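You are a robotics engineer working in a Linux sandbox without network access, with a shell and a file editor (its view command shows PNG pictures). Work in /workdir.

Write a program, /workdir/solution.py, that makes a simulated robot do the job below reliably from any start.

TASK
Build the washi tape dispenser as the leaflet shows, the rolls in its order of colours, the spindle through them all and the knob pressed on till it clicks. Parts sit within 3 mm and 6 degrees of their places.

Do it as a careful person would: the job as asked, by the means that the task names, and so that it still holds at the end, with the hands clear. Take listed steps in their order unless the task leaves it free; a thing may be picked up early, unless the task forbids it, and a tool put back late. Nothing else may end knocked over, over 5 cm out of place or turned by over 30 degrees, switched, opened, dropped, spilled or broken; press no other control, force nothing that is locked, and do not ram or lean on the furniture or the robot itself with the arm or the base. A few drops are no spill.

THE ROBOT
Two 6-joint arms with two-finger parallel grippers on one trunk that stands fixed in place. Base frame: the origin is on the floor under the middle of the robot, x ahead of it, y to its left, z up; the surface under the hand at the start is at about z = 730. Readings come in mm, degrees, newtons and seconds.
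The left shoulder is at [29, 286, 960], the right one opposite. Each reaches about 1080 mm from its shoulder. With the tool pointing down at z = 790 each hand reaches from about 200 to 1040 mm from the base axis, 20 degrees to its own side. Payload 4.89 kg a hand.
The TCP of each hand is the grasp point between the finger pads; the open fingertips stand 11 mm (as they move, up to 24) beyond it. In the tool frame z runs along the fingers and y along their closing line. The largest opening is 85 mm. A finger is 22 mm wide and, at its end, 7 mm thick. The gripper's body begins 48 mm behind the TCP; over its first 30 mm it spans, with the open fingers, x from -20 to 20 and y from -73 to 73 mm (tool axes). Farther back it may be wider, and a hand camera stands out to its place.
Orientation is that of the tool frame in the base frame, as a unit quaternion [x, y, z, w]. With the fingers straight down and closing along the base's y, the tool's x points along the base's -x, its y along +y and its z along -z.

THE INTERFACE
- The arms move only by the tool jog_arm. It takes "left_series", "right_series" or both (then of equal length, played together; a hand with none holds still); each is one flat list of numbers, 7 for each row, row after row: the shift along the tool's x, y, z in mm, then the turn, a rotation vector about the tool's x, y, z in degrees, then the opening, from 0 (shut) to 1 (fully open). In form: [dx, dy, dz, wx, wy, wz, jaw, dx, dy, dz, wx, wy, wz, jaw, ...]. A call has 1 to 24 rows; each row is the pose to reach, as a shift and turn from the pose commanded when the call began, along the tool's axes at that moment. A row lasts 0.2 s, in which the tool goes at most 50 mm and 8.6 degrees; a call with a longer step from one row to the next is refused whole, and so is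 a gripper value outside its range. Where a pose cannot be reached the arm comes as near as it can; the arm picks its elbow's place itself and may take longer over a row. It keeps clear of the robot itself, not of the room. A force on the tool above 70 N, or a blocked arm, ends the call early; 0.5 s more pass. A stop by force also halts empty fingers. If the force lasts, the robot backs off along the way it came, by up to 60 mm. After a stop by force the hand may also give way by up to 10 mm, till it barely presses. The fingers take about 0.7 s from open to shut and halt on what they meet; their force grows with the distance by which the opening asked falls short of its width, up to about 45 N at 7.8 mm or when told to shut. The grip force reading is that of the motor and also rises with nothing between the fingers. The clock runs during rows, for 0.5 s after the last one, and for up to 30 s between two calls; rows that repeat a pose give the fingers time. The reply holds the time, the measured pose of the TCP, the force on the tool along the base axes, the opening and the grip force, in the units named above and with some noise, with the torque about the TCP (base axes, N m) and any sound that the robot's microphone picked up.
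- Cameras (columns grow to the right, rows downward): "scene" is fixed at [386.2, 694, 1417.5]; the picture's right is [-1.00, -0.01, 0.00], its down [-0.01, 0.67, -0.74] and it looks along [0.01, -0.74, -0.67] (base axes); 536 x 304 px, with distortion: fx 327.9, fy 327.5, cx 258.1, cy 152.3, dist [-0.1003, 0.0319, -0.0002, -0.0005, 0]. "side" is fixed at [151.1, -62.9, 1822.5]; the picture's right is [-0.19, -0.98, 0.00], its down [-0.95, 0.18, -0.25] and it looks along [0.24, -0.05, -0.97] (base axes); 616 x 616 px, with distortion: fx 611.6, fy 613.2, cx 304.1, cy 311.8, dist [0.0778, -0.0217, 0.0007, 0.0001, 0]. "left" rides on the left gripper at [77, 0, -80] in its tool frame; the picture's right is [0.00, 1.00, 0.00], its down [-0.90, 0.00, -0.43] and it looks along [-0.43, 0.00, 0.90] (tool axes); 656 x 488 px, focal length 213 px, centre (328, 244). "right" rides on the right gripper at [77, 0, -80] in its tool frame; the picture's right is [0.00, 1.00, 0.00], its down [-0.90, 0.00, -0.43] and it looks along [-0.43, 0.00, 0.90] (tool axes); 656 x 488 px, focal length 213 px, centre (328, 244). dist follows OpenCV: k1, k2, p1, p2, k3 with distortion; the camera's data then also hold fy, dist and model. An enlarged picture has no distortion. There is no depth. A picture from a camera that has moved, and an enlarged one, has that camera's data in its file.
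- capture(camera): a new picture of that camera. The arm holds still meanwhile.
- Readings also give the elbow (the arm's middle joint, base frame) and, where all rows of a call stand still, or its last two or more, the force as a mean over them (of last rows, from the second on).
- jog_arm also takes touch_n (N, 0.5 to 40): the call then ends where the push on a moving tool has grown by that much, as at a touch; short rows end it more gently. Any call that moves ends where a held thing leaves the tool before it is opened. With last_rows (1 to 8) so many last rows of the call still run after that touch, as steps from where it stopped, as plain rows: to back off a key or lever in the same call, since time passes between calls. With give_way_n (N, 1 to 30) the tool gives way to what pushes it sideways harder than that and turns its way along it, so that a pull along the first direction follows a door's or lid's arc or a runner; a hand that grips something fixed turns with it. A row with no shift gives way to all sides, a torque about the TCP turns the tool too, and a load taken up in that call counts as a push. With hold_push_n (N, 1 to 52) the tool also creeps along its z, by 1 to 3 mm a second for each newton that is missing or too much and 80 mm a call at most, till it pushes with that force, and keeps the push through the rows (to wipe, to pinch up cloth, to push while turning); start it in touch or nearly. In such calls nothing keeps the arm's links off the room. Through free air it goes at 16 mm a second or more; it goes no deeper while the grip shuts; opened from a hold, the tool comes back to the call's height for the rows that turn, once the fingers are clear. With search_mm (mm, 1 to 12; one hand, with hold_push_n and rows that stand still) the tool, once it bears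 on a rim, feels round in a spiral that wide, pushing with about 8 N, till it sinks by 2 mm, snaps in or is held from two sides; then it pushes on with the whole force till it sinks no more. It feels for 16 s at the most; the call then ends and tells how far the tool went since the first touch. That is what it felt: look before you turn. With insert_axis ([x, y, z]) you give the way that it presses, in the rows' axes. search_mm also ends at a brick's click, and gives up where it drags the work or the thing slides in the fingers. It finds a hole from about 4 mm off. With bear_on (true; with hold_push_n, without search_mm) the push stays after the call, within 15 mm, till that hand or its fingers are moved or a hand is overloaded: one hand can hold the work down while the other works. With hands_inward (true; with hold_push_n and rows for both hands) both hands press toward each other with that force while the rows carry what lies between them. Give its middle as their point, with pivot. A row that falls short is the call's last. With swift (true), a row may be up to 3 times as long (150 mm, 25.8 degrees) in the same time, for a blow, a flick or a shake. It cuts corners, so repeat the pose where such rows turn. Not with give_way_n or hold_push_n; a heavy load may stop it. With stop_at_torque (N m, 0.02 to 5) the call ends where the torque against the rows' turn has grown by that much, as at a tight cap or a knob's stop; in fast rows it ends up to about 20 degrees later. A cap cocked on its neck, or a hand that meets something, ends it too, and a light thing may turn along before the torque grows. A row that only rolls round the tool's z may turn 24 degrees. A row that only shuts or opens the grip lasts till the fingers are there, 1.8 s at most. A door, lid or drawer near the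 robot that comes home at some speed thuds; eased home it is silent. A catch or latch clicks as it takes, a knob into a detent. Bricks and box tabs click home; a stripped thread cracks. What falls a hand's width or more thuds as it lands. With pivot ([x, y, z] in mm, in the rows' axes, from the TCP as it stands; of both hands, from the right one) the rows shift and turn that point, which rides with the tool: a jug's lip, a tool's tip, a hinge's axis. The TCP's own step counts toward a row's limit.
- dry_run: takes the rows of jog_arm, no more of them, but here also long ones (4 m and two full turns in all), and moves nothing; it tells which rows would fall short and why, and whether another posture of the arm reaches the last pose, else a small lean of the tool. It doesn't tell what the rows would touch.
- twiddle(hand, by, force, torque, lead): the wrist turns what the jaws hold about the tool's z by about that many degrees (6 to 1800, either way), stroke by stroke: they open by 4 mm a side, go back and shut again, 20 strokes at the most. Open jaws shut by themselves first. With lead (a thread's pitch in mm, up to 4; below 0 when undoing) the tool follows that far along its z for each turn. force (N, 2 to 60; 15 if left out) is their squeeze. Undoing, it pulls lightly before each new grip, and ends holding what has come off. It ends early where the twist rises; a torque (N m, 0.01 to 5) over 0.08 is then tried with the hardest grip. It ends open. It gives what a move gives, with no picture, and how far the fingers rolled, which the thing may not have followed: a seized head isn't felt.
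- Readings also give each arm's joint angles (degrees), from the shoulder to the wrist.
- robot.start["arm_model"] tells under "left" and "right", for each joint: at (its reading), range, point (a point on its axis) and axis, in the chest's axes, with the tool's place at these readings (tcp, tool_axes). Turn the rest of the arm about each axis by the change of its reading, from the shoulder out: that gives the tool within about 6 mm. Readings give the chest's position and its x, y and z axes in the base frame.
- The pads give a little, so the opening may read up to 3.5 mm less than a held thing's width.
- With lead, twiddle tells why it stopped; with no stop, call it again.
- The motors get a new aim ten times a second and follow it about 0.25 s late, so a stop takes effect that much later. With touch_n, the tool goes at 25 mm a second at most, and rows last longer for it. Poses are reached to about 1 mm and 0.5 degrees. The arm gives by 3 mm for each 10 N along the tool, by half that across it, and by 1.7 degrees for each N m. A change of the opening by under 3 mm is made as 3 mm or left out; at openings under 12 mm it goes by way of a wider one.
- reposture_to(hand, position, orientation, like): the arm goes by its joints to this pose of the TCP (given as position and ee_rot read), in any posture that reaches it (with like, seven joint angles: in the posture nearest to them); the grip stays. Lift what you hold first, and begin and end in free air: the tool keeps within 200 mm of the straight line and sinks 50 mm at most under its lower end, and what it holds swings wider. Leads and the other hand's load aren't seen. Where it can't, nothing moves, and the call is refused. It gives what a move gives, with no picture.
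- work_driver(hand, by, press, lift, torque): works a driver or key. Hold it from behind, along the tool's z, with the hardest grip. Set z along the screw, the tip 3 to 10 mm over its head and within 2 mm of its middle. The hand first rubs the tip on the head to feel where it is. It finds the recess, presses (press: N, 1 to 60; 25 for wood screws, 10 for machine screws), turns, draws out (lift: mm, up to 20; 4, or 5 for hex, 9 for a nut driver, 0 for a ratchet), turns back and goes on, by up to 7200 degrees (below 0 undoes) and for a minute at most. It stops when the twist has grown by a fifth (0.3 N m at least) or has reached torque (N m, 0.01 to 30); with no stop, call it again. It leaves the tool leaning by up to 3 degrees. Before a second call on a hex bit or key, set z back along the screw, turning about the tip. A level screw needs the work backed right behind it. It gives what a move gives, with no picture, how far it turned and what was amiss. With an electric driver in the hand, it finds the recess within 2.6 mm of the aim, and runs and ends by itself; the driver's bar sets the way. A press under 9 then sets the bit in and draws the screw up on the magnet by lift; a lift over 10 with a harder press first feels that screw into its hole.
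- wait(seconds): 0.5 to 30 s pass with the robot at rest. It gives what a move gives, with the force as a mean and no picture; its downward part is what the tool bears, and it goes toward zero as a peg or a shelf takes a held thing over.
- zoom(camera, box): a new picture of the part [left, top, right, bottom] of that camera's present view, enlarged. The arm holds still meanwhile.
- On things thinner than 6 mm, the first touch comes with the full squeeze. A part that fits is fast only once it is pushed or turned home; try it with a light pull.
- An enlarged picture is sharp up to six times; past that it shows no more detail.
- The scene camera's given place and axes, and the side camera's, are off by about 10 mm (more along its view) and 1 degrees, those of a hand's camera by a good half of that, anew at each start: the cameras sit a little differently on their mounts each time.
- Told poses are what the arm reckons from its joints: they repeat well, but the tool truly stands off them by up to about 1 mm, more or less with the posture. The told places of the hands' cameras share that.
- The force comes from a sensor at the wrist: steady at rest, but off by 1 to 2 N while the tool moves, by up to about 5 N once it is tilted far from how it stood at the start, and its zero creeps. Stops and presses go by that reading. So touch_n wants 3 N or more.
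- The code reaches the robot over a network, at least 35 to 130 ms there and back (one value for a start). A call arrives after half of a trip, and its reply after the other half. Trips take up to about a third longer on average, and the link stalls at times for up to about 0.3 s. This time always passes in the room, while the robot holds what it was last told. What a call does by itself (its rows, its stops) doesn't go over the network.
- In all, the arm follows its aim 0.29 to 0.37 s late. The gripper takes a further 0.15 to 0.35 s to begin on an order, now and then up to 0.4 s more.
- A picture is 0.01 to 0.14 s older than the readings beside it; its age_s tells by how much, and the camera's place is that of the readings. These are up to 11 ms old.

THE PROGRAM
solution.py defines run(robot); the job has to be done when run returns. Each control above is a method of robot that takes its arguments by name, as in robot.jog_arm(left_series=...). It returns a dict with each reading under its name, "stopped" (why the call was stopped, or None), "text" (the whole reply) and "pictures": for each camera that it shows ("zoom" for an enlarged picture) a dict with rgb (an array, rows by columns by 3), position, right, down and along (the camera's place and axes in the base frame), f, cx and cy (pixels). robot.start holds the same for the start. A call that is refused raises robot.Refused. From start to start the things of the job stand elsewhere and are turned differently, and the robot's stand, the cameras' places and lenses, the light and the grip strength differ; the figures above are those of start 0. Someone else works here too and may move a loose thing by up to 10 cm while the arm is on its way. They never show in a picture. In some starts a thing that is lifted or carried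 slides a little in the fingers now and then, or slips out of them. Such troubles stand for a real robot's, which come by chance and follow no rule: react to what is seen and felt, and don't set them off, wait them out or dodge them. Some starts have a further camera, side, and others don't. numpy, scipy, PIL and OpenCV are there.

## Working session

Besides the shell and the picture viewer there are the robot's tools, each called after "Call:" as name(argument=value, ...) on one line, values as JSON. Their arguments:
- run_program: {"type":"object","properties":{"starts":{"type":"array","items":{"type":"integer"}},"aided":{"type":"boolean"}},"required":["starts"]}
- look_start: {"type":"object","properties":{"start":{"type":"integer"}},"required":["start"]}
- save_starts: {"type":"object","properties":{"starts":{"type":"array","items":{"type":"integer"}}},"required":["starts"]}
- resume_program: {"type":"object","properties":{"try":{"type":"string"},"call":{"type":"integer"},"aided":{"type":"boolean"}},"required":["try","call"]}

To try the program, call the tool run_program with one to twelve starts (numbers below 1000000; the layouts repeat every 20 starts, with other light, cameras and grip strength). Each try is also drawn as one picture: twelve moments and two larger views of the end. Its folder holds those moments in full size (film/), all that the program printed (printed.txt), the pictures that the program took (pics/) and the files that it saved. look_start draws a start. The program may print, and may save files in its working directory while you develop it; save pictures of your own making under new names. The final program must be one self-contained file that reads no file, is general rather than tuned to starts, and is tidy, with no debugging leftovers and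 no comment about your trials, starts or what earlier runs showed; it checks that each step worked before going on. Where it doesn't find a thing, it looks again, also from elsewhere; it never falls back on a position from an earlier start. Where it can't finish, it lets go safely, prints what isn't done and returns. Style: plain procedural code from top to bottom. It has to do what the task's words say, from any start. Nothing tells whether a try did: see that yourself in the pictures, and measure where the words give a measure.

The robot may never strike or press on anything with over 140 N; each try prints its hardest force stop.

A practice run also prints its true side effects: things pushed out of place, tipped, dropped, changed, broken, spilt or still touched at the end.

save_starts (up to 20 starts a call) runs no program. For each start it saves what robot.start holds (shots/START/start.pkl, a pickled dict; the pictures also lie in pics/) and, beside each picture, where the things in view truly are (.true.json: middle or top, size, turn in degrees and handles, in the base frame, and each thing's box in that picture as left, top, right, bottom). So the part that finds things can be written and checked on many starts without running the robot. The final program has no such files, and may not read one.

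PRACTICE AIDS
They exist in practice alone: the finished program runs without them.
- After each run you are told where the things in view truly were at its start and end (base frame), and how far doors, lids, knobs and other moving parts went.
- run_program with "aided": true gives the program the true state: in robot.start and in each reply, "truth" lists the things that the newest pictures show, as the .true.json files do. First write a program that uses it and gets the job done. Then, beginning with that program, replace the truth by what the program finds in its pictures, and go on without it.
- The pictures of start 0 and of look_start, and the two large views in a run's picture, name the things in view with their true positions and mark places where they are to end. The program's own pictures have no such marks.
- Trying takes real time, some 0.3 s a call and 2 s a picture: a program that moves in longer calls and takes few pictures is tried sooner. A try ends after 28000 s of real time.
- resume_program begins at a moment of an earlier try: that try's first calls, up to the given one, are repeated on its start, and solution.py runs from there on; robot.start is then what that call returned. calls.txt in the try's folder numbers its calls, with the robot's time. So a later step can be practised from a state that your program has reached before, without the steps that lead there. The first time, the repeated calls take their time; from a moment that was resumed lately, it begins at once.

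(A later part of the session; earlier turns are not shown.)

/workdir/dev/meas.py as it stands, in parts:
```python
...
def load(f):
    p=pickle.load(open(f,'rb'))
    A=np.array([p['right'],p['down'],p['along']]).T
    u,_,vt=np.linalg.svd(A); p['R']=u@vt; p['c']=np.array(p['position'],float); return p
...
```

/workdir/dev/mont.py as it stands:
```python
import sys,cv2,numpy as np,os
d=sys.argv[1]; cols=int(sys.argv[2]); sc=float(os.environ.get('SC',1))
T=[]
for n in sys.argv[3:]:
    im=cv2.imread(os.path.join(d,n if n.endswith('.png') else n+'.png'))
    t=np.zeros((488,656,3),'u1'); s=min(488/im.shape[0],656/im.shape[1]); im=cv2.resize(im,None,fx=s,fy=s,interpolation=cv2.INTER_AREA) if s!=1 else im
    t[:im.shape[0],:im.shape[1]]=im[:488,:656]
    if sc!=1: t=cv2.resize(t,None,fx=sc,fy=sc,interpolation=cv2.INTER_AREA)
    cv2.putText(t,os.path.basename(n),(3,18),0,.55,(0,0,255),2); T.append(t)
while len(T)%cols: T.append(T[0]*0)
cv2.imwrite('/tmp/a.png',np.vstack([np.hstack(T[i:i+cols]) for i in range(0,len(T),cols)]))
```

Call:
resume_program(try="runs/007_start0", call=43)

```text
start 0: the program ran to its end; ended at 120 s after 40 calls; force stops 0; side effects: none; picture: runs/009_start0/film.png
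truly, at the start (base frame, mm): white cheek middle [370.0, 100.0, 766.0], turned 0.0 degrees; white cheek middle [290.0, 100.0, 766.0], turned 0.0 degrees; pink washi roll middle [222.0, -333.0, 745.0], turned 62.0 degrees; orange washi roll middle [330.0, -347.0, 745.0], turned -132.0 degrees; yellow washi roll middle [267.0, -491.0, 745.0], turned 124.0 degrees; green washi roll middle [408.0, -489.0, 745.0], turned 144.0 degrees; teal washi roll middle [522.0, -363.0, 745.0], turned -1.0 degrees; blue washi roll middle [398.0, -284.0, 745.0], turned 2.0 degrees; purple washi roll middle [238.0, -405.0, 745.0], turned 24.0 degrees; wooden spindle middle [495.0, -116.0, 756.0], turned -81.0 degrees; gold front bar middle [250.0, 258.0, 744.0], turned -117.0 degrees; wooden back rail middle [505.0, 125.0, 751.0], turned -90.0 degrees; red end knob middle [368.0, 275.0, 746.0], turned 122.0 degrees; dispenser leaflet middle [714.0, -77.0, 863.0], turned -75.0 degrees; shut green tin middle [607.0, 375.0, 740.0], turned -85.0 degrees; shut purple tin middle [500.0, 380.0, 740.0], turned -78.0 degrees
truly, at the end (base frame, mm): white cheek middle [365.0, -197.0, 774.0], turned 90.0 degrees; white cheek middle [364.0, -44.0, 774.0], turned 90.0 degrees; pink washi roll middle [222.0, -333.0, 745.0], turned 62.0 degrees; orange washi roll middle [330.0, -347.0, 745.0], turned -132.0 degrees; yellow washi roll middle [267.0, -491.0, 745.0], turned 124.0 degrees; green washi roll middle [408.0, -489.0, 745.0], turned 144.0 degrees; teal washi roll middle [522.0, -363.0, 745.0], turned -1.0 degrees; blue washi roll middle [398.0, -284.0, 745.0], turned 2.0 degrees; purple washi roll middle [238.0, -405.0, 745.0], turned 24.0 degrees; wooden spindle middle [364.0,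 -124.0, 779.0], turned 0.0 degrees; gold front bar middle [250.0, 258.0, 744.0], turned -117.0 degrees; wooden back rail middle [505.0, 125.0, 751.0], turned -90.0 degrees; red end knob middle [364.0, -32.0, 779.0], turned 0.0 degrees; dispenser base middle [365.0, -121.0, 752.0], turned -90.0 degrees; green project board middle [385.0, -120.0, 738.0], turned -90.0 degrees; dispenser leaflet middle [714.0, -77.0, 863.0], turned -75.0 degrees
6.8
 l [400. 150. 860.] err [-0.7 -0.3  0.3] [-0.2 -0.1  0. ] F [1.8, 0.5, -0.9] 33.7 44.7  90.0
 l [365.4  26.4 862. ] err [-0.8 -0.6  0.4] [-0.   0.2 -0.1] F [3.5, -0.4, -1.2] 33.7 44.8  93.6
[9.1, 24.8, 0.0, 147.0, 186.8, 31.2, 107.5]
 l [365.4   1.4 790. ] err [-0.7 -0.4  0.1] [-0.   0.1 -0.3] F [3.2, -0.7, -1.2] 33.7 45.0  95.1
 l [365.4 -13.6 790. ] err [-0.3 -0.1  0.2] [ 0.1  0.1 -0.2] F [3.0, -0.9, -1.0] 33.7 44.5  97.9
knob centre [-3.000e-01  8.990e+01  7.782e+02]
L l [365.1 -15.  789.9] err [-0.2 -0.7  0.3] [ 0.1  0.1 -0.2] F [3.2, 0.2, -1.3] 33.7 44.8  99.7
   knob [-0.5 87.9  0.2] right [365.0, -220.1, 785.8] [0.3, -0.2, -0.1]
L l [365.1 -16.3 789.6] err [-0.1  0.1  0.6] [ 0.1  0.1 -0.2] F [3.3, 1.9, -1.2] 33.7 44.2  101.4
   knob [-0.4 87.4  0.2] right [365.0, -220.0, 785.8] [-0.3, -0.6, 0.0]
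L l [365.1 -17.6 789.2] err [-0.1  0.9  0.9] [ 0.2  0.1 -0. ] F [2.9, 5.4, 1.0] 33.7 44.5  103.1
   knob [-0.4 86.9  0.1] right [364.8, -219.0, 785.9] [0.2, -1.9, 0.0]
L l [365.1 -19.  788.9] err [-0.2  2.3  1. ] [ 0.2  0.1 -0. ] F [2.9, 9.4, 1.6] 33.7 45.0  104.8
   knob [-0.5 87.  -0.1] right [364.7, -219.0, 785.9] [0.3, -5.5, 0.0]
L l [365.1 -20.3 788.6] err [-0.2  3.5  1.2] [ 0.3  0.1 -0.2] F [2.3, 13.0, 1.4] 33.7 44.6  106.5
   knob [-0.5 86.8 -0.2] right [364.7, -219.1, 786.0] [0.2, -9.2, 0.2]
L l [365.1 -21.6 788.3] err [-0.1  4.6  1.6] [0.4 0.1 0. ] F [2.4, 16.7, 1.5] 33.7 44.2  108.2
   knob [-0.4 86.6 -0.1] right [364.7, -219.1, 786.0] [0.3, -12.9, 0.4]
   >> ['heard: snap']
L l [365.1 -22.9 787.9] err [-0.1  5.4  2.5] [0.3 0.1 0.1] F [4.7, 19.4, 4.0] 33.7 44.3  109.9
   knob [-0.4 86.1  0.4] right [364.7, -218.4, 785.9] [0.1, -13.7, 0.1]
L l [365.1 -24.2 787.6] err [-0.1  6.3  2.8] [ 0.4  0.3 -0.1] F [1.7, 22.5, 4.1] 33.7 44.7  111.6
   knob [-0.4 85.7  0.4] right [364.7, -218.5, 785.9] [-0.1, -16.7, 0.4]
L l [365.1 -25.5 787.3] err [0.  7.8 2.8] [0.4 0.1 0. ] F [4.0, 26.0, 7.2] 33.7 45.4  113.3
   knob [-0.3 85.9  0.1] right [364.7, -218.4, 785.9] [0.3, -20.3, 0.6]
 l [365.1 -13.7 790.2] err [-0.4 -0.3  0.3] [0.2 0.2 0.1] F [4.2, 1.6, -0.6] 33.7 44.7  114.2
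 r [ 365.1 -220.8  785.7] err [-0.6  3.1  0.2] [ 0.1 -0.1  0.2] F [-1.1, 9.8, -0.3] 33.7 44.5  115.0
 l [365.1 -13.7 790.2] err [-0.6 -4.1  0.4] [-0.1  0.1 -0.1] F [3.2, 0.2, -0.9] 50.0 0.1  117.1
 r [ 365.1 -220.8  785.7] err [-0.7  2.1  0.1] [ 0.2 -0.   0.2] F [-0.4, -0.5, -0.3] 50.0 0.1  118.8
 l [365.1   6.3 820.2] err [0.1 0.1 0. ] [-0.1  0.2  0.1] F [2.6, -0.8, -1.3] 50.0 0.1  119.6
```

```bash
cd /workdir; d=$(ls -d runs/* | tail -1); echo $d; cut -c1-120 $d/printed.txt | sed -n '4p;13,24p'; SC=0.6 python3 dev/mont.py $d 3 k3 k4 k5
```

```text
runs/009_start0
home r [ 364.9 -217.9  785.9] err [ 0.3 -2.7 -0.2] [ 0.1  0.1 -0. ] F [-0.1, -0.6, 0.1] 33.7 44.8 stopped in r 80.3
 l [365.4   1.4 790. ] err [-0.7 -0.4  0.1] [-0.   0.1 -0.3] F [3.2, -0.7, -1.2] 33.7 45.0  95.1
 l [365.4 -13.6 790. ] err [-0.3 -0.1  0.2] [ 0.1  0.1 -0.2] F [3.0, -0.9, -1.0] 33.7 44.5  97.9
knob centre [-3.000e-01  8.990e+01  7.782e+02]
L l [365.1 -15.  789.9] err [-0.2 -0.7  0.3] [ 0.1  0.1 -0.2] F [3.2, 0.2, -1.3] 33.7 44.8  99.7
   knob [-0.5 87.9  0.2] right [365.0, -220.1, 785.8] [0.3, -0.2, -0.1]
L l [365.1 -16.3 789.6] err [-0.1  0.1  0.6] [ 0.1  0.1 -0.2] F [3.3, 1.9, -1.2] 33.7 44.2  101.4
   knob [-0.4 87.4  0.2] right [365.0, -220.0, 785.8] [-0.3, -0.6, 0.0]
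L l [365.1 -17.6 789.2] err [-0.1  0.9  0.9] [ 0.2  0.1 -0. ] F [2.9, 5.4, 1.0] 33.7 44.5  103.1
   knob [-0.4 86.9  0.1] right [364.8, -219.0, 785.9] [0.2, -1.9, 0.0]
L l [365.1 -19.  788.9] err [-0.2  2.3  1. ] [ 0.2  0.1 -0. ] F [2.9, 9.4, 1.6] 33.7 45.0  104.8
   knob [-0.5 87.  -0.1] right [364.7, -219.0, 785.9] [0.3, -5.5, 0.0]
L l [365.1 -20.3 788.6] err [-0.2  3.5  1.2] [ 0.3  0.1 -0.2] F [2.3, 13.0, 1.4] 33.7 44.6  106.5
```

View /tmp/a.png

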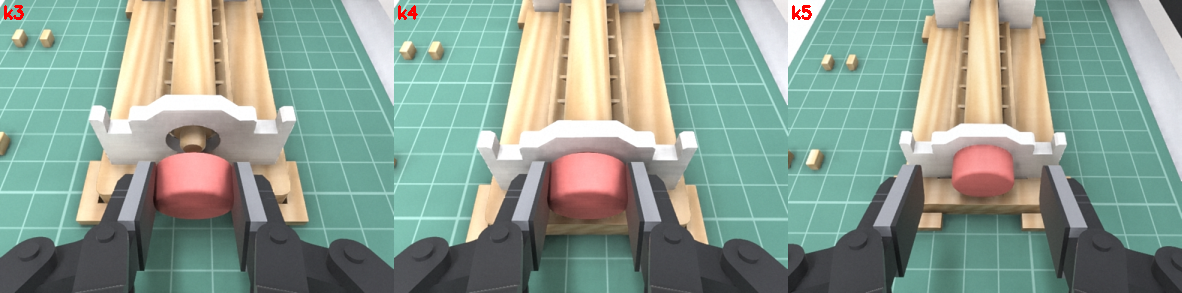

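```bash
cd /workdir && ls && cat dev/lib2.py && cat solution.py | tail -60
```

```text
alltruth.txt
dev
pics
runs
shots
solution.py
start0
import numpy as np, cv2, pickle
from scipy.spatial.transform import Rotation as Rot
S = {'cmd': {}, 'jaw': {'left': 1., 'right': 1.}}
def rot(ax, a): return Rot.from_euler(ax, a, degrees=True).as_matrix()
D0 = np.diag([-1., 1., -1.])
def down(yaw=0.0, pitch=0.0, roll=0.0): return rot('z', yaw) @ rot('y', pitch) @ rot('x', roll) @ D0
def pose(h):
    r = S['last']
    return np.array(r[h + '_position'], float), Rot.from_quat(r[h + '_ee_rot']).as_matrix()
def go(robot, h, p=None, R=None, jaw=None, step=40., turn=8., hold=0, tag='', **kw):
    p0, R0 = S['cmd'].get(h) or pose(h)
    if R is None: R = R0
    if p is None: p = p0
    if jaw is not None: S['jaw'][h] = jaw / 85
    p = np.array(p, float)
    w = Rot.from_matrix(R0.T @ R).as_rotvec(degrees=True)
    d = R0.T @ (p - p0)
    n = max(1, int(np.ceil(max(np.linalg.norm(d) / step, np.linalg.norm(w) / turn))))
    m = min(n, 24 - hold)
    rows = []
    for i in list(range(1, m + 1)) + [m] * hold:
        rows += list(d * i / n) + list(w * i / n) + [S['jaw'][h]]
    r = robot.jog_arm(**{h + '_series': [float(v) for v in rows]}, **kw)
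    S['last'] = r
    S['cmd'][h] = (p0 + R0 @ d * m / n, R0 @ Rot.from_rotvec(w * m / n, degrees=True).as_matrix())
    if n > m and not r['stopped']:
        return go(robot, h, p, R, jaw, step, turn, hold, tag, **kw)
    pm, Rm = pose(h)
    print(tag, h[0], np.round(p, 1), 'err', np.round(pm - p, 1), np.round(Rot.from_matrix(Rm @ R.T).as_rotvec(degrees=True), 1), 'F', r[h + '_wrist_force'], r[h + '_width'], r[h + '_finger_force'], (r['stopped'] or '')[:12], r['time'])
    known = [l for l in r['text'].split('\n') if not l.startswith(('left_', 'right_', 'time', 'chest', 'stop')) and 'joints allow' not in l]
    if known: print('   >>', known)
    if r['stopped'] or 'out of reach' in r['text']: S['cmd'][h] = None
    return r
def shot(robot, name, cam, box=None):
    r = robot.capture(camera=cam) if box is None else robot.zoom(camera=cam, box=[int(v) for v in box])
    p = dict(r['pictures'][cam if box is None else 'zoom'])
    cv2.imwrite(name + '.png', p['rgb'][:, :, ::-1])
    if cam in ('left', 'right'): p['tool'] = pose(cam); p['width'] = S['last'][cam + '_width']
    pickle.dump(p, open(name + '.pkl', 'wb'))
    return p
HAND = [218, 200, 438, 364]
def tcp(c, R, d): return np.array(c, float) - d * R[:, 2]
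    S['last'] = r
    S['cmd'][h] = (p0 + R0 @ d * m / n, R0 @ Rot.from_rotvec(w * m / n, degrees=True).as_matrix())
    if n > m and not r['stopped']:
        return go(robot, h, p, R, jaw, step, turn, hold, tag, **kw)
    pm, Rm = pose(h)
    if tag != 'R': print(tag, h[0], np.round(p, 1), 'err', np.round(pm - p, 1), np.round(Rot.from_matrix(Rm @ R.T).as_rotvec(degrees=True), 1), 'F', r[h + '_wrist_force'], r[h + '_width'], r[h + '_finger_force'], (r['stopped'] or '')[:12], r['time'])
    known = [l for l in r['text'].split('\n') if not l.startswith(('left_', 'right_', 'time', 'chest', 'stop')) and 'joints allow' not in l]
    if known: print('   >>', known)
    if r['stopped'] or 'out of reach' in r['text']: S['cmd'][h] = None
    return r
def shot(robot, name, cam, box=None):
    r = robot.capture(camera=cam) if box is None else robot.zoom(camera=cam, box=[int(v) for v in box])
    p = dict(r['pictures'][cam if box is None else 'zoom'])
    cv2.imwrite(name + '.png', p['rgb'][:, :, ::-1])
    if cam in ('left', 'right'): p['tool'] = pose(cam); p['width'] = S['last'][cam + '_width']
    pickle.dump(p, open(name + '.pkl', 'wb'))
    return p
HAND = [218, 200, 438, 364]
def tcp(c, R, d): return np.array(c, float) - d * R[:, 2]
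def run(robot):
    S['last'] = robot.start
    bx, by = 365, -119.3
    S['jaw']['right'] = 0; S['jaw']['left'] = 50 / 85
    go(robot, 'right', jaw=45)
    go(robot, 'right', pose('right')[0] + [0, -8, 0])
    go(robot, 'right', jaw=0)
    go(robot, 'right', pose('right')[0] + [0, 9, 0], step=1.5, touch_n=4, tag='home')
    Rk = down(-90, -30)
    K = np.array([368, 275, 746.])
    kt = np.array([-3., 0, 19.5])
    go(robot, 'left', K - Rk @ kt + [0, 0, 25], Rk)
    go(robot, 'left', K - Rk @ kt, step=4, touch_n=4)
    go(robot, 'left', jaw=0, tag='grip')
    kt = Rk.T @ (K - pose('left')[0]); print(kt)
    go(robot, 'left', K - Rk @ kt + [0, 0, 90])
    shot(robot, 'k1', 'left', HAND)
    go(robot, 'left', [400, 150, 860], down(0))
    Rp = down(90, 60)
    go(robot, 'left', np.array([bx, by + 130, 850]) - Rp @ kt, Rp)
    print(S['last']['left_joint angles'])
    shot(robot, 'k2', 'right', [238, 300, 418, 440])
    go(robot, 'left', np.array([bx, by + 105, 778]) - Rp @ kt, hold=2)
    shot(robot, 'k3', 'left', [188, 150, 468, 364])
    go(robot, 'left', np.array([bx, by + 90, 778]) - Rp @ kt, step=1.5, touch_n=4)
    shot(robot, 'k4', 'left', [188, 150, 468, 364])
    pl = pose('left')[0]; pr = pose('right')[0]
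    print('knob centre', pl + Rp @ kt - [bx, by, 0])
    for k in range(1, 10):
        F = 5. * k
        C = lambda R: R @ np.diag([.15, .15, .3]) @ R.T
        go(robot, 'right', pr + C(down(90)) @ [0, F, 0], tag='R')
        r = go(robot, 'left', pl + C(Rp) @ [0, -F, 0], tag='L')
        print('   knob', np.round(pose('left')[0] + Rp @ kt - [bx, by, 778], 1), 'right', r['right_position'], r['right_wrist_force'])
        if 'click' in r['text']: print(r['text'], list(r)); break
    go(robot, 'left', pl)
    go(robot, 'right', pr)
    go(robot, 'left', jaw=50)
    go(robot, 'right', jaw=50)
    go(robot, 'left', pl + [0, 20, 30])
    shot(robot, 'k5', 'left', [188, 150, 468, 364])
```

```bash
cd /workdir && cat dev/meas.py && cat dev/cal1.py && cat dev/mont.py && head -60 alltruth.txt && ls runs runs/009* shots/0 shots/0/pics
```

```text
import numpy as np, cv2, pickle, glob, os
from scipy.spatial.transform import Rotation as Rot
from scipy.optimize import least_squares
from scipy.ndimage import map_coordinates
def load(f):
    p=pickle.load(open(f,'rb'))
    A=np.array([p['right'],p['down'],p['along']]).T
    u,_,vt=np.linalg.svd(A); p['R']=u@vt; p['c']=np.array(p['position'],float); return p
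def apply(p,d):
    q=dict(p); q['c']=p['c']+p['R']@d[:3]; q['R']=p['R']@Rot.from_rotvec(d[3:],degrees=True).as_matrix(); return q
def proj(p,P):
    q=(np.asarray(P,float)-p['c'])@p['R']
    return q[...,:2]/q[...,2:]*p['f']+[p['cx']-OFF,p['cy']-OFF]
OFF=0.5
def rect(p,O,U,V,nu,nv):
    uu,vv=np.meshgrid(np.arange(nu),np.arange(nv))
    P=np.array(O)+uu[...,None]*np.array(U)+vv[...,None]*np.array(V)
    m=proj(p,P).astype('f4')
    return cv2.remap(p['rgb'],m[...,0],m[...,1],cv2.INTER_CUBIC)
def grid_obs(p,x0,y0,lim,reach):
    xs=x0+20*np.arange(-30,30); ys=y0+20*np.arange(-40,40)
    xs=xs[(xs>lim[0])&(xs<lim[1])]; ys=ys[(ys>lim[2])&(ys<lim[3])]
    X,Y=np.meshgrid(xs,ys); N=np.c_[X.ravel(),Y.ravel(),np.full(X.size,738.)]
    P=np.vstack([N+[0,k,0] for k in(7,13)]+[N+[k,0,0] for k in (7,13)]); n=np.repeat([[1.,0,0],[0,1,0]],2*len(N),0)
    z=((P-p['c'])@p['R'])[:,2]; uv=proj(p,P)
    ok=(z>20)&(uv[:,0]>8)&(uv[:,0]<648)&(uv[:,1]>8)&(uv[:,1]<480)&(p['f']/z>0.7)
    P=P[ok];n=n[ok]; s=np.arange(-reach-2,reach+2.01,0.1)
    t=np.cross(n,[0,0,1]); im=p['rgb'].astype('f4'); g=im.mean(2); gr=(im[...,1]-im[...,0])/(im[...,1]+5)
    prof=0
    for k in(-2,-1,0,1,2):
        q=proj(p,P[:,None]+s[None,:,None]*n[:,None]+k*t[:,None]); prof=prof+map_coordinates(g,[q[...,1],q[...,0]],order=1)/5
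    G=map_coordinates(gr,[q[...,1],q[...,0]],order=1)
    from scipy.ndimage import gaussian_filter1d as gf
    r=gf(prof,4,axis=1)-gf(prof,12,axis=1); r[:,:20]=0;r[:,-20:]=0
    i=r.argmax(1).clip(1,len(s)-2); a=np.arange(len(P)); 
    off=s[i]+0.1*(r[a,i-1]-r[a,i+1])/(2*(r[a,i-1]-2*r[a,i]+r[a,i+1])-1e-9)
    ok=(G.min(1)>0.08)&(r[a,i]>2)
    P=P[ok];n=n[ok];Q=P+off[ok,None]*n
    return P,n,proj(p,Q)
def plane(p,uv,z=738.):
    d=np.c_[(np.atleast_2d(uv)-[p['cx']-OFF,p['cy']-OFF])/p['f'],np.ones(len(np.atleast_2d(uv)))]@p['R'].T
    return p['c']+d*((z-p['c'][2])/d[:,2:])
def gres(p,o): return ((plane(p,o[2])-o[0])*o[1]).sum(1)
import sys; sys.path.insert(0,'/workdir/dev')
from meas import *
C=pickle.load(open('/workdir/dev/cal0.pkl','rb')); lim=(236,534,-508,268)
for n in [n for n in C if n[-1]!='w']:
    W,Z=C[n+'w'],C[n]
    o=[grid_obs(p,535,270,lim,2) for p in (W,Z)]
    Z2=dict(Z); 
    r=least_squares(lambda e:np.r_[gres(apply(W,e),o[0]),3*gres(apply(Z,e),o[1]),e[:3]*.03,e[3:]*.3],np.zeros(6),loss='cauchy',f_scale=.2)
    C[n+'w']=apply(W,r.x); Z=apply(Z,r.x)
    r=least_squares(lambda e:np.r_[gres(apply(Z,e),o[1]),e[:3]*1,e[3:]*3],np.zeros(6),loss='cauchy',f_scale=.2)
    C[n]=apply(Z,r.x)
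pickle.dump(C,open('/workdir/dev/cal1.pkl','wb'))
def ruled(p,O,U,V,ur,vr,s,step=5):
    O,U,V=map(np.array,(O,U,V))
    im=rect(p,O+U*ur[0]+V*vr[1],U/s,-V/s,int((ur[1]-ur[0])*s),int((vr[1]-vr[0])*s)).copy()
    for u in range(ur[0],ur[1]+1):
        for v in range(vr[0],vr[1]+1):
            x,y=int(round((u-ur[0])*s)),int(round((vr[1]-v)*s))
            if u%step==0 and v%step==0: cv2.circle(im,(x,y),1,(255,0,0),-1)
            if u%10==0 and v==vr[0]+1: cv2.putText(im,str(u),(x-8,y),0,.4,(0,0,255),1)
            if v%10==0 and u==ur[0]+1: cv2.putText(im,str(v),(x-5,y+4),0,.4,(0,0,255),1)
    return im
if __name__=='__main__':
    a=ruled(C['c2'],[286,100,738],[0,1,0],[0,0,1],(-50,50),(-2,60),10)
    b=ruled(C['c1'],[366,100,738],[0,1,0],[0,0,1],(-50,50),(-2,60),10)
    cv2.imwrite('/tmp/a.png',np.vstack([a,b])[:,:,::-1])
import sys,cv2,numpy as np,os
d=sys.argv[1]; cols=int(sys.argv[2]); sc=float(os.environ.get('SC',1))
T=[]
for n in sys.argv[3:]:
    im=cv2.imread(os.path.join(d,n if n.endswith('.png') else n+'.png'))
    t=np.zeros((488,656,3),'u1'); s=min(488/im.shape[0],656/im.shape[1]); im=cv2.resize(im,None,fx=s,fy=s,interpolation=cv2.INTER_AREA) if s!=1 else im
    t[:im.shape[0],:im.shape[1]]=im[:488,:656]
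    if sc!=1: t=cv2.resize(t,None,fx=sc,fy=sc,interpolation=cv2.INTER_AREA)
    cv2.putText(t,os.path.basename(n),(3,18),0,.55,(0,0,255),2); T.append(t)
while len(T)%cols: T.append(T[0]*0)
cv2.imwrite('/tmp/a.png',np.vstack([np.hstack(T[i:i+cols]) for i in range(0,len(T),cols)]))
===== 0 ['scene', 'right', 'left', 'side'] [617.0, 154.3, 1031.6] [547.0, -323.6, 1065.8] [0.0, -0.1, 959.9]
   blue washi roll [398.0, -284.0, 745.0] [43.0, 43.0, 15.0] 2.0 0 [738.0, 753.0]
   dispenser leaflet [714.0, -77.0, 863.0] [420.0, 193.0, 265.0] -75.0 0 [730.0, 995.0]
   gold front bar [250.0, 258.0, 744.0] [175.0, 16.0, 12.0] -117.0 0 [738.0, 750.0]
   green washi roll [408.0, -489.0, 745.0] [43.0, 43.0, 15.0] 144.0 0 [738.0, 753.0]
   orange washi roll [330.0, -347.0, 745.0] [43.0, 43.0, 15.0] -132.0 0 [738.0, 753.0]
   pink washi roll [222.0, -333.0, 745.0] [43.0, 43.0, 15.0] 62.0 22 [727.0, 763.0]
   purple washi roll [238.0, -405.0, 745.0] [43.0, 43.0, 15.0] 24.0 0 [738.0, 753.0]
   red end knob [368.0, 275.0, 746.0] [34.0, 34.0, 16.0] 122.0 0 [738.0, 754.0]
   shut green tin [607.0, 375.0, 740.0] [50.0, 50.0, 21.0] -85.0 0 [730.0, 751.0]
   shut purple tin [500.0, 380.0, 740.0] [50.0, 50.0, 21.0] -78.0 0 [730.0, 751.0]
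   teal washi roll [522.0, -363.0, 745.0] [43.0, 43.0, 15.0] -1.0 0 [738.0, 753.0]
   white cheek [290.0, 100.0, 766.0] [8.0, 88.0, 57.0] 0.0 0 [738.0, 795.0]
   white cheek [370.0, 100.0, 766.0] [8.0, 88.0, 57.0] 0.0 0 [738.0, 795.0]
   wooden back rail [505.0, 125.0, 751.0] [175.0, 16.0, 12.0] -90.0 0 [745.0, 757.0]
   wooden spindle [495.0, -116.0, 756.0] [34.0, 34.0, 186.0] -81.0 90 [739.0, 773.0]
   yellow washi roll [267.0, -491.0, 745.0] [43.0, 43.0, 15.0] 124.0 0 [738.0, 753.0]
===== 1 ['scene', 'right', 'left', 'side'] [579.5, 238.1, 1080.8] [577.7, -293.8, 998.4] [0.1, 0.1, 960.0]
   blue washi roll [668.0, -134.0, 744.0] [43.0, 43.0, 15.0] -9.0 18 [729.0, 758.0]
   gold front bar [938.0, 229.0, 751.0] [175.0, 16.0, 12.0] 125.0 5 [738.0, 763.0]
   green washi roll [726.0, -19.0, 745.0] [43.0, 43.0, 15.0] 15.0 0 [738.0, 753.0]
   orange washi roll [666.0, -325.0, 743.0] [43.0, 43.0, 15.0] 116.0 16 [728.0, 759.0]
   pink washi roll [710.0, 56.0, 745.0] [43.0, 43.0, 15.0] 5.0 0 [738.0, 753.0]
   purple washi roll [893.0, -288.0, 745.0] [43.0, 43.0, 15.0] -7.0 0 [738.0, 753.0]
   red end knob [681.0, 126.0, 746.0] [34.0, 34.0, 16.0] 161.0 0 [738.0, 754.0]
   teal washi roll [763.0, -121.0, 745.0] [43.0, 43.0, 15.0] 131.0 0 [738.0, 753.0]
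   white cheek [740.0, 250.0, 766.0] [8.0, 88.0, 57.0] 0.0 0 [738.0, 795.0]
   white cheek [820.0, 250.0, 766.0] [8.0, 88.0, 57.0] 0.0 0 [738.0, 795.0]
   wooden back rail [773.0, 417.0, 744.0] [175.0, 16.0, 12.0] -98.0 0 [738.0, 750.0]
   wooden spindle [945.0, 34.0, 756.0] [34.0, 34.0, 186.0] -86.0 90 [739.0, 773.0]
   yellow washi roll [870.0, -363.0, 745.0] [43.0, 43.0, 15.0] 102.0 0 [738.0, 753.0]
===== 2 ['scene', 'right', 'left', 'side'] [573.8, 215.7, 1058.2] [568.9, -255.8, 1009.0] [-0.2, 0.0, 959.9]
   blue washi roll [662.0, -104.0, 745.0] [43.0, 43.0, 15.0] 2.0 0 [738.0, 753.0]
   dispenser base [515.0, 30.0, 752.0] [196.0, 100.0, 28.0] -90.0 0 [738.0, 766.0]
   gold front bar [544.0, 443.0, 739.0] [175.0, 16.0, 12.0] 177.0 35 [729.0, 748.0]
   green project board [535.0, 30.0, 738.0] [800.0, 320.0, 17.0] -90.0 0 [730.0, 747.0]
   green washi roll [537.0, -115.0, 745.0] [43.0, 43.0, 15.0] 2.0 0 [738.0, 753.0]
   orange washi roll [626.0, -362.0, 745.0] [43.0, 43.0, 15.0] -39.0 0 [738.0, 753.0]
   pink washi roll [404.0, -18.0, 745.0] [43.0, 43.0, 15.0] 49.0 0 [738.0, 753.0]
   purple washi roll [364.0, -160.0, 743.0] [43.0, 43.0, 15.0] -151.0 15 [728.0, 758.0]
   red end knob [395.0, 354.0, 746.0] [34.0, 34.0, 16.0] 23.0 0 [738.0, 754.0]
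   red ribbon reel [650.0, -470.0, 739.0] [56.0, 56.0, 18.0] -90.0 0 [730.0, 748.0]
   teal washi roll [572.0, -286.0, 745.0] [43.0, 43.0, 15.0] -99.0 0 [738.0, 753.0]
   white cheek [440.0, 250.0, 766.0] [8.0, 88.0, 57.0] 0.0 0 [738.0, 795.0]
   white cheek [520.0, 250.0, 766.0] [8.0, 88.0, 57.0] 0.0 0 [738.0, 795.0]
   wooden back rail [669.0, 368.0, 748.0] [175.0, 16.0, 12.0] -96.0 4 [736.0, 761.0]
   wooden spindle [645.0, 34.0, 756.0] [34.0, 34.0, 186.0] -88.0 90 [739.0, 773.0]
   yellow washi roll [541.0, -180.0, 745.0] [43.0, 43.0, 15.0] -130.0 0 [738.0, 753.0]
===== 3 ['scene', 'right', 'left', 'side'] [468.5, -77.6, 1062.5] [497.1, -627.5, 1018.4] [0.2, -0.1, 959.9]
   blue ribbon reel [595.0, -665.0, 739.0] [56.0, 56.0, 18.0] -90.0 0 [730.0, 748.0]
   blue washi roll [425.0, -496.0, 745.0] [43.0, 43.0, 15.0] 99.0 0 [738.0, 753.0]
   gold front bar [343.0, 224.0, 744.0] [175.0, 16.0, 12.0] -19.0 0 [738.0, 750.0]
   green washi roll [308.0, -358.0, 745.0] [43.0, 43.0, 15.0] -166.0 0 [738.0, 753.0]
   orange washi roll [229.0, -31.0, 745.0] [43.0, 43.0, 15.0] 47.0 0 [738.0, 753.0]
   pink washi roll [232.0, -513.0, 745.0] [43.0, 43.0, 15.0] -144.0 0 [738.0, 753.0]
   purple washi roll [255.0, -228.0, 745.0] [43.0, 43.0, 15.0] -125.0 0 [738.0, 753.0]
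   red end knob [241.0, -109.0, 746.0] [34.0, 34.0, 16.0] 92.0 0 [738.0, 754.0]
   red ribbon reel [500.0, -670.0, 739.0] [56.0, 56.0, 18.0] -90.0 0 [730.0, 748.0]
   teal washi roll [318.0, -581.0, 743.0] [43.0, 43.0, 15.0] -13.0 15 [729.0, 757.0]
   white cheek [290.0, 50.0, 766.0] [8.0, 88.0, 57.0] 0.0 0 [738.0, 795.0]
runs:
002_start0
003_start0
004_start0
005_start0
006_start0
007_start0
008_start0
009_start0

runs/009_start0:
calls.txt
film
film.png
k1.pkl
k1.png
k2.pkl
k2.png
k3.pkl
k3.png
k4.pkl
k4.png
k5.pkl
k5.png
pics
printed.txt
solution.py

shots/0:
pics
start.pkl

shots/0/pics:
000_left.json
000_left.png
000_left.true.json
000_right.json
000_right.png
000_right.true.json
000_scene.json
000_scene.png
000_scene.true.json
000_side.json
000_side.png
000_side.true.json
```

```bash
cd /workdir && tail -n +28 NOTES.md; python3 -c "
import pickle,json
s=pickle.load(open('shots/0/start.pkl','rb'))
print(s.keys()); print(json.dumps(s['arm_model'])[:3000]); print(s['text'][:1500])
for k,v in s['pictures'].items(): print(k,{a:b for a,b in v.items() if a!='rgb'})
"; cat shots/0/pics/000_side.true.json | head -c 1500
```

```text
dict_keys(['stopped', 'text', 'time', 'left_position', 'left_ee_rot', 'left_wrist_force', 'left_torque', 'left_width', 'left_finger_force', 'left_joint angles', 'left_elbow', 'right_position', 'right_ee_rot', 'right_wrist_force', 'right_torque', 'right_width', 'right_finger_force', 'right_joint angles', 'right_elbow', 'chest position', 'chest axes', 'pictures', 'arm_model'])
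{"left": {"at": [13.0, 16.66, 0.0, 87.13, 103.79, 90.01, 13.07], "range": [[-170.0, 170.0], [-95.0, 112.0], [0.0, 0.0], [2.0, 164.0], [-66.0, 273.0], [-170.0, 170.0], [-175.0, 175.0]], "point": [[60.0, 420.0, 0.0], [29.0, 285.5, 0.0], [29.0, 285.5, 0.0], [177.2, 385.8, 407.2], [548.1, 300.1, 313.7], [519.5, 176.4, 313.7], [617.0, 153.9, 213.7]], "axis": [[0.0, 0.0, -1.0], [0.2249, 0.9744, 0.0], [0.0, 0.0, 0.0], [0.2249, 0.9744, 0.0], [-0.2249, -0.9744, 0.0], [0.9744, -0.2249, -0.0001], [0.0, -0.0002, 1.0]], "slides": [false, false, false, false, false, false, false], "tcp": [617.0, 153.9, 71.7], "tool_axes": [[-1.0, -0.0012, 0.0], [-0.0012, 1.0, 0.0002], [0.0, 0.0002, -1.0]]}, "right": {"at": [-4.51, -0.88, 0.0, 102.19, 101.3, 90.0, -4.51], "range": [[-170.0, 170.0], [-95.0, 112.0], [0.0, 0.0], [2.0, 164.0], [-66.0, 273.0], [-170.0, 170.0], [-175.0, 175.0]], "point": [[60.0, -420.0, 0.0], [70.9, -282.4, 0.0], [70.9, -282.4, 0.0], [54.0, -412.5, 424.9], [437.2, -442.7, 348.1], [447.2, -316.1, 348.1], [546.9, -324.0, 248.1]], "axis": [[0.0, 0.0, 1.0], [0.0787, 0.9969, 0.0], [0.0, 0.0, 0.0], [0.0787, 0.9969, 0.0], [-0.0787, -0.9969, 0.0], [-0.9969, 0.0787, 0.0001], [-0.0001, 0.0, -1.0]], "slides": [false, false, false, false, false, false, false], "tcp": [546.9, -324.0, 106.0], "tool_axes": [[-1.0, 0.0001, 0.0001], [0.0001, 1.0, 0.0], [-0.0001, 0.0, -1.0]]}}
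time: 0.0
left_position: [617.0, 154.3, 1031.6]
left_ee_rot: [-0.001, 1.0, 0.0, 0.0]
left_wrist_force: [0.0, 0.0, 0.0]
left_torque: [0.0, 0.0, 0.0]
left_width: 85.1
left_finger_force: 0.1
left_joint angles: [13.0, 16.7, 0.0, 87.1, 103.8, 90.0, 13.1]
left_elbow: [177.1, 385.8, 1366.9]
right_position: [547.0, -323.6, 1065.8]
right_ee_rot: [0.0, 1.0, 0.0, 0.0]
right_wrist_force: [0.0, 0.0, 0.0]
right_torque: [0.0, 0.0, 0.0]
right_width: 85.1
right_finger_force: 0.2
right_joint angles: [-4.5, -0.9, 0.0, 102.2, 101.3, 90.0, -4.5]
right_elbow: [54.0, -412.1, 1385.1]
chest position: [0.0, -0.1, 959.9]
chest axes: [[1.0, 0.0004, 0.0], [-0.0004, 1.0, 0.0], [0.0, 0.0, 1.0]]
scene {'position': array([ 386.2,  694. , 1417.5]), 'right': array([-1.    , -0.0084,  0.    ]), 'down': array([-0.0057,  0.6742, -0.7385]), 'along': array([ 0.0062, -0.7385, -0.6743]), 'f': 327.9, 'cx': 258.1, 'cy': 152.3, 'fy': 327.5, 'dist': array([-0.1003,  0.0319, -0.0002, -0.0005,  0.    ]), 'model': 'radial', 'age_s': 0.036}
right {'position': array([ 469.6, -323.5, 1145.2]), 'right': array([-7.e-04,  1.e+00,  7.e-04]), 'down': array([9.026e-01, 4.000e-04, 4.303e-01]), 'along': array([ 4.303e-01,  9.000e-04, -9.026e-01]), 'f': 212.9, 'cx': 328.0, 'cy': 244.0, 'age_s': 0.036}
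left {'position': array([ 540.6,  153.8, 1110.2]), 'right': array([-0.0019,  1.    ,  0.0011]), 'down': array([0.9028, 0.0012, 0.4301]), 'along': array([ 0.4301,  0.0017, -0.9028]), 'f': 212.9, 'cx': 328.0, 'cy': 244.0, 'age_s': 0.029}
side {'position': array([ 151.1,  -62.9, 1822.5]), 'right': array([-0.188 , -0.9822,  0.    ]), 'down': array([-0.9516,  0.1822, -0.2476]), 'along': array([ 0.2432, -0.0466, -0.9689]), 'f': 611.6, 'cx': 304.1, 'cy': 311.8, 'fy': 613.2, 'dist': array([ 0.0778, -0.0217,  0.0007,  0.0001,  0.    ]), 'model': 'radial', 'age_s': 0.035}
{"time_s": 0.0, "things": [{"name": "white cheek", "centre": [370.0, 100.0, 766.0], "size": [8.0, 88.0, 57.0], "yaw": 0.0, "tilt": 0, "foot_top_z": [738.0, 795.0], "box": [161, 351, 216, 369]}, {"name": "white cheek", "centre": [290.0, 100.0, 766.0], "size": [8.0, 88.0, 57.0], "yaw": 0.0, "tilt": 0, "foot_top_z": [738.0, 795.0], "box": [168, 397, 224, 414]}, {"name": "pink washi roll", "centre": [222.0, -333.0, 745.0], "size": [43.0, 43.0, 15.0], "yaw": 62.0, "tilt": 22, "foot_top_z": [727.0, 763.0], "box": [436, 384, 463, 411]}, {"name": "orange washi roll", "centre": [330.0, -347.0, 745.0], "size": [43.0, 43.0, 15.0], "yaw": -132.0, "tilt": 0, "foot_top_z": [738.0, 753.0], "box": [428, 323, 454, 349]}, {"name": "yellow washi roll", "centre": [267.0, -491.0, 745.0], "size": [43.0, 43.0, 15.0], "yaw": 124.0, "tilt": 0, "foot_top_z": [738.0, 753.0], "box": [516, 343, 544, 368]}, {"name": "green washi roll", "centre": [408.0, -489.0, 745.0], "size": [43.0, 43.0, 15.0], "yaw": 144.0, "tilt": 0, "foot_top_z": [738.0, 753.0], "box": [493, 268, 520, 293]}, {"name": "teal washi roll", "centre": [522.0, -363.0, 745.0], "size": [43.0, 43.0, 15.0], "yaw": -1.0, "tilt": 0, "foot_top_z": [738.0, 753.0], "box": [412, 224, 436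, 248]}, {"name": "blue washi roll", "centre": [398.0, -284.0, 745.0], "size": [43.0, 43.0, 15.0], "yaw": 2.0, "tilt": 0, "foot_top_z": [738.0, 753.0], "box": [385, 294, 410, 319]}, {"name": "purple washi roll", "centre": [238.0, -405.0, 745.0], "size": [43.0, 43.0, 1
```

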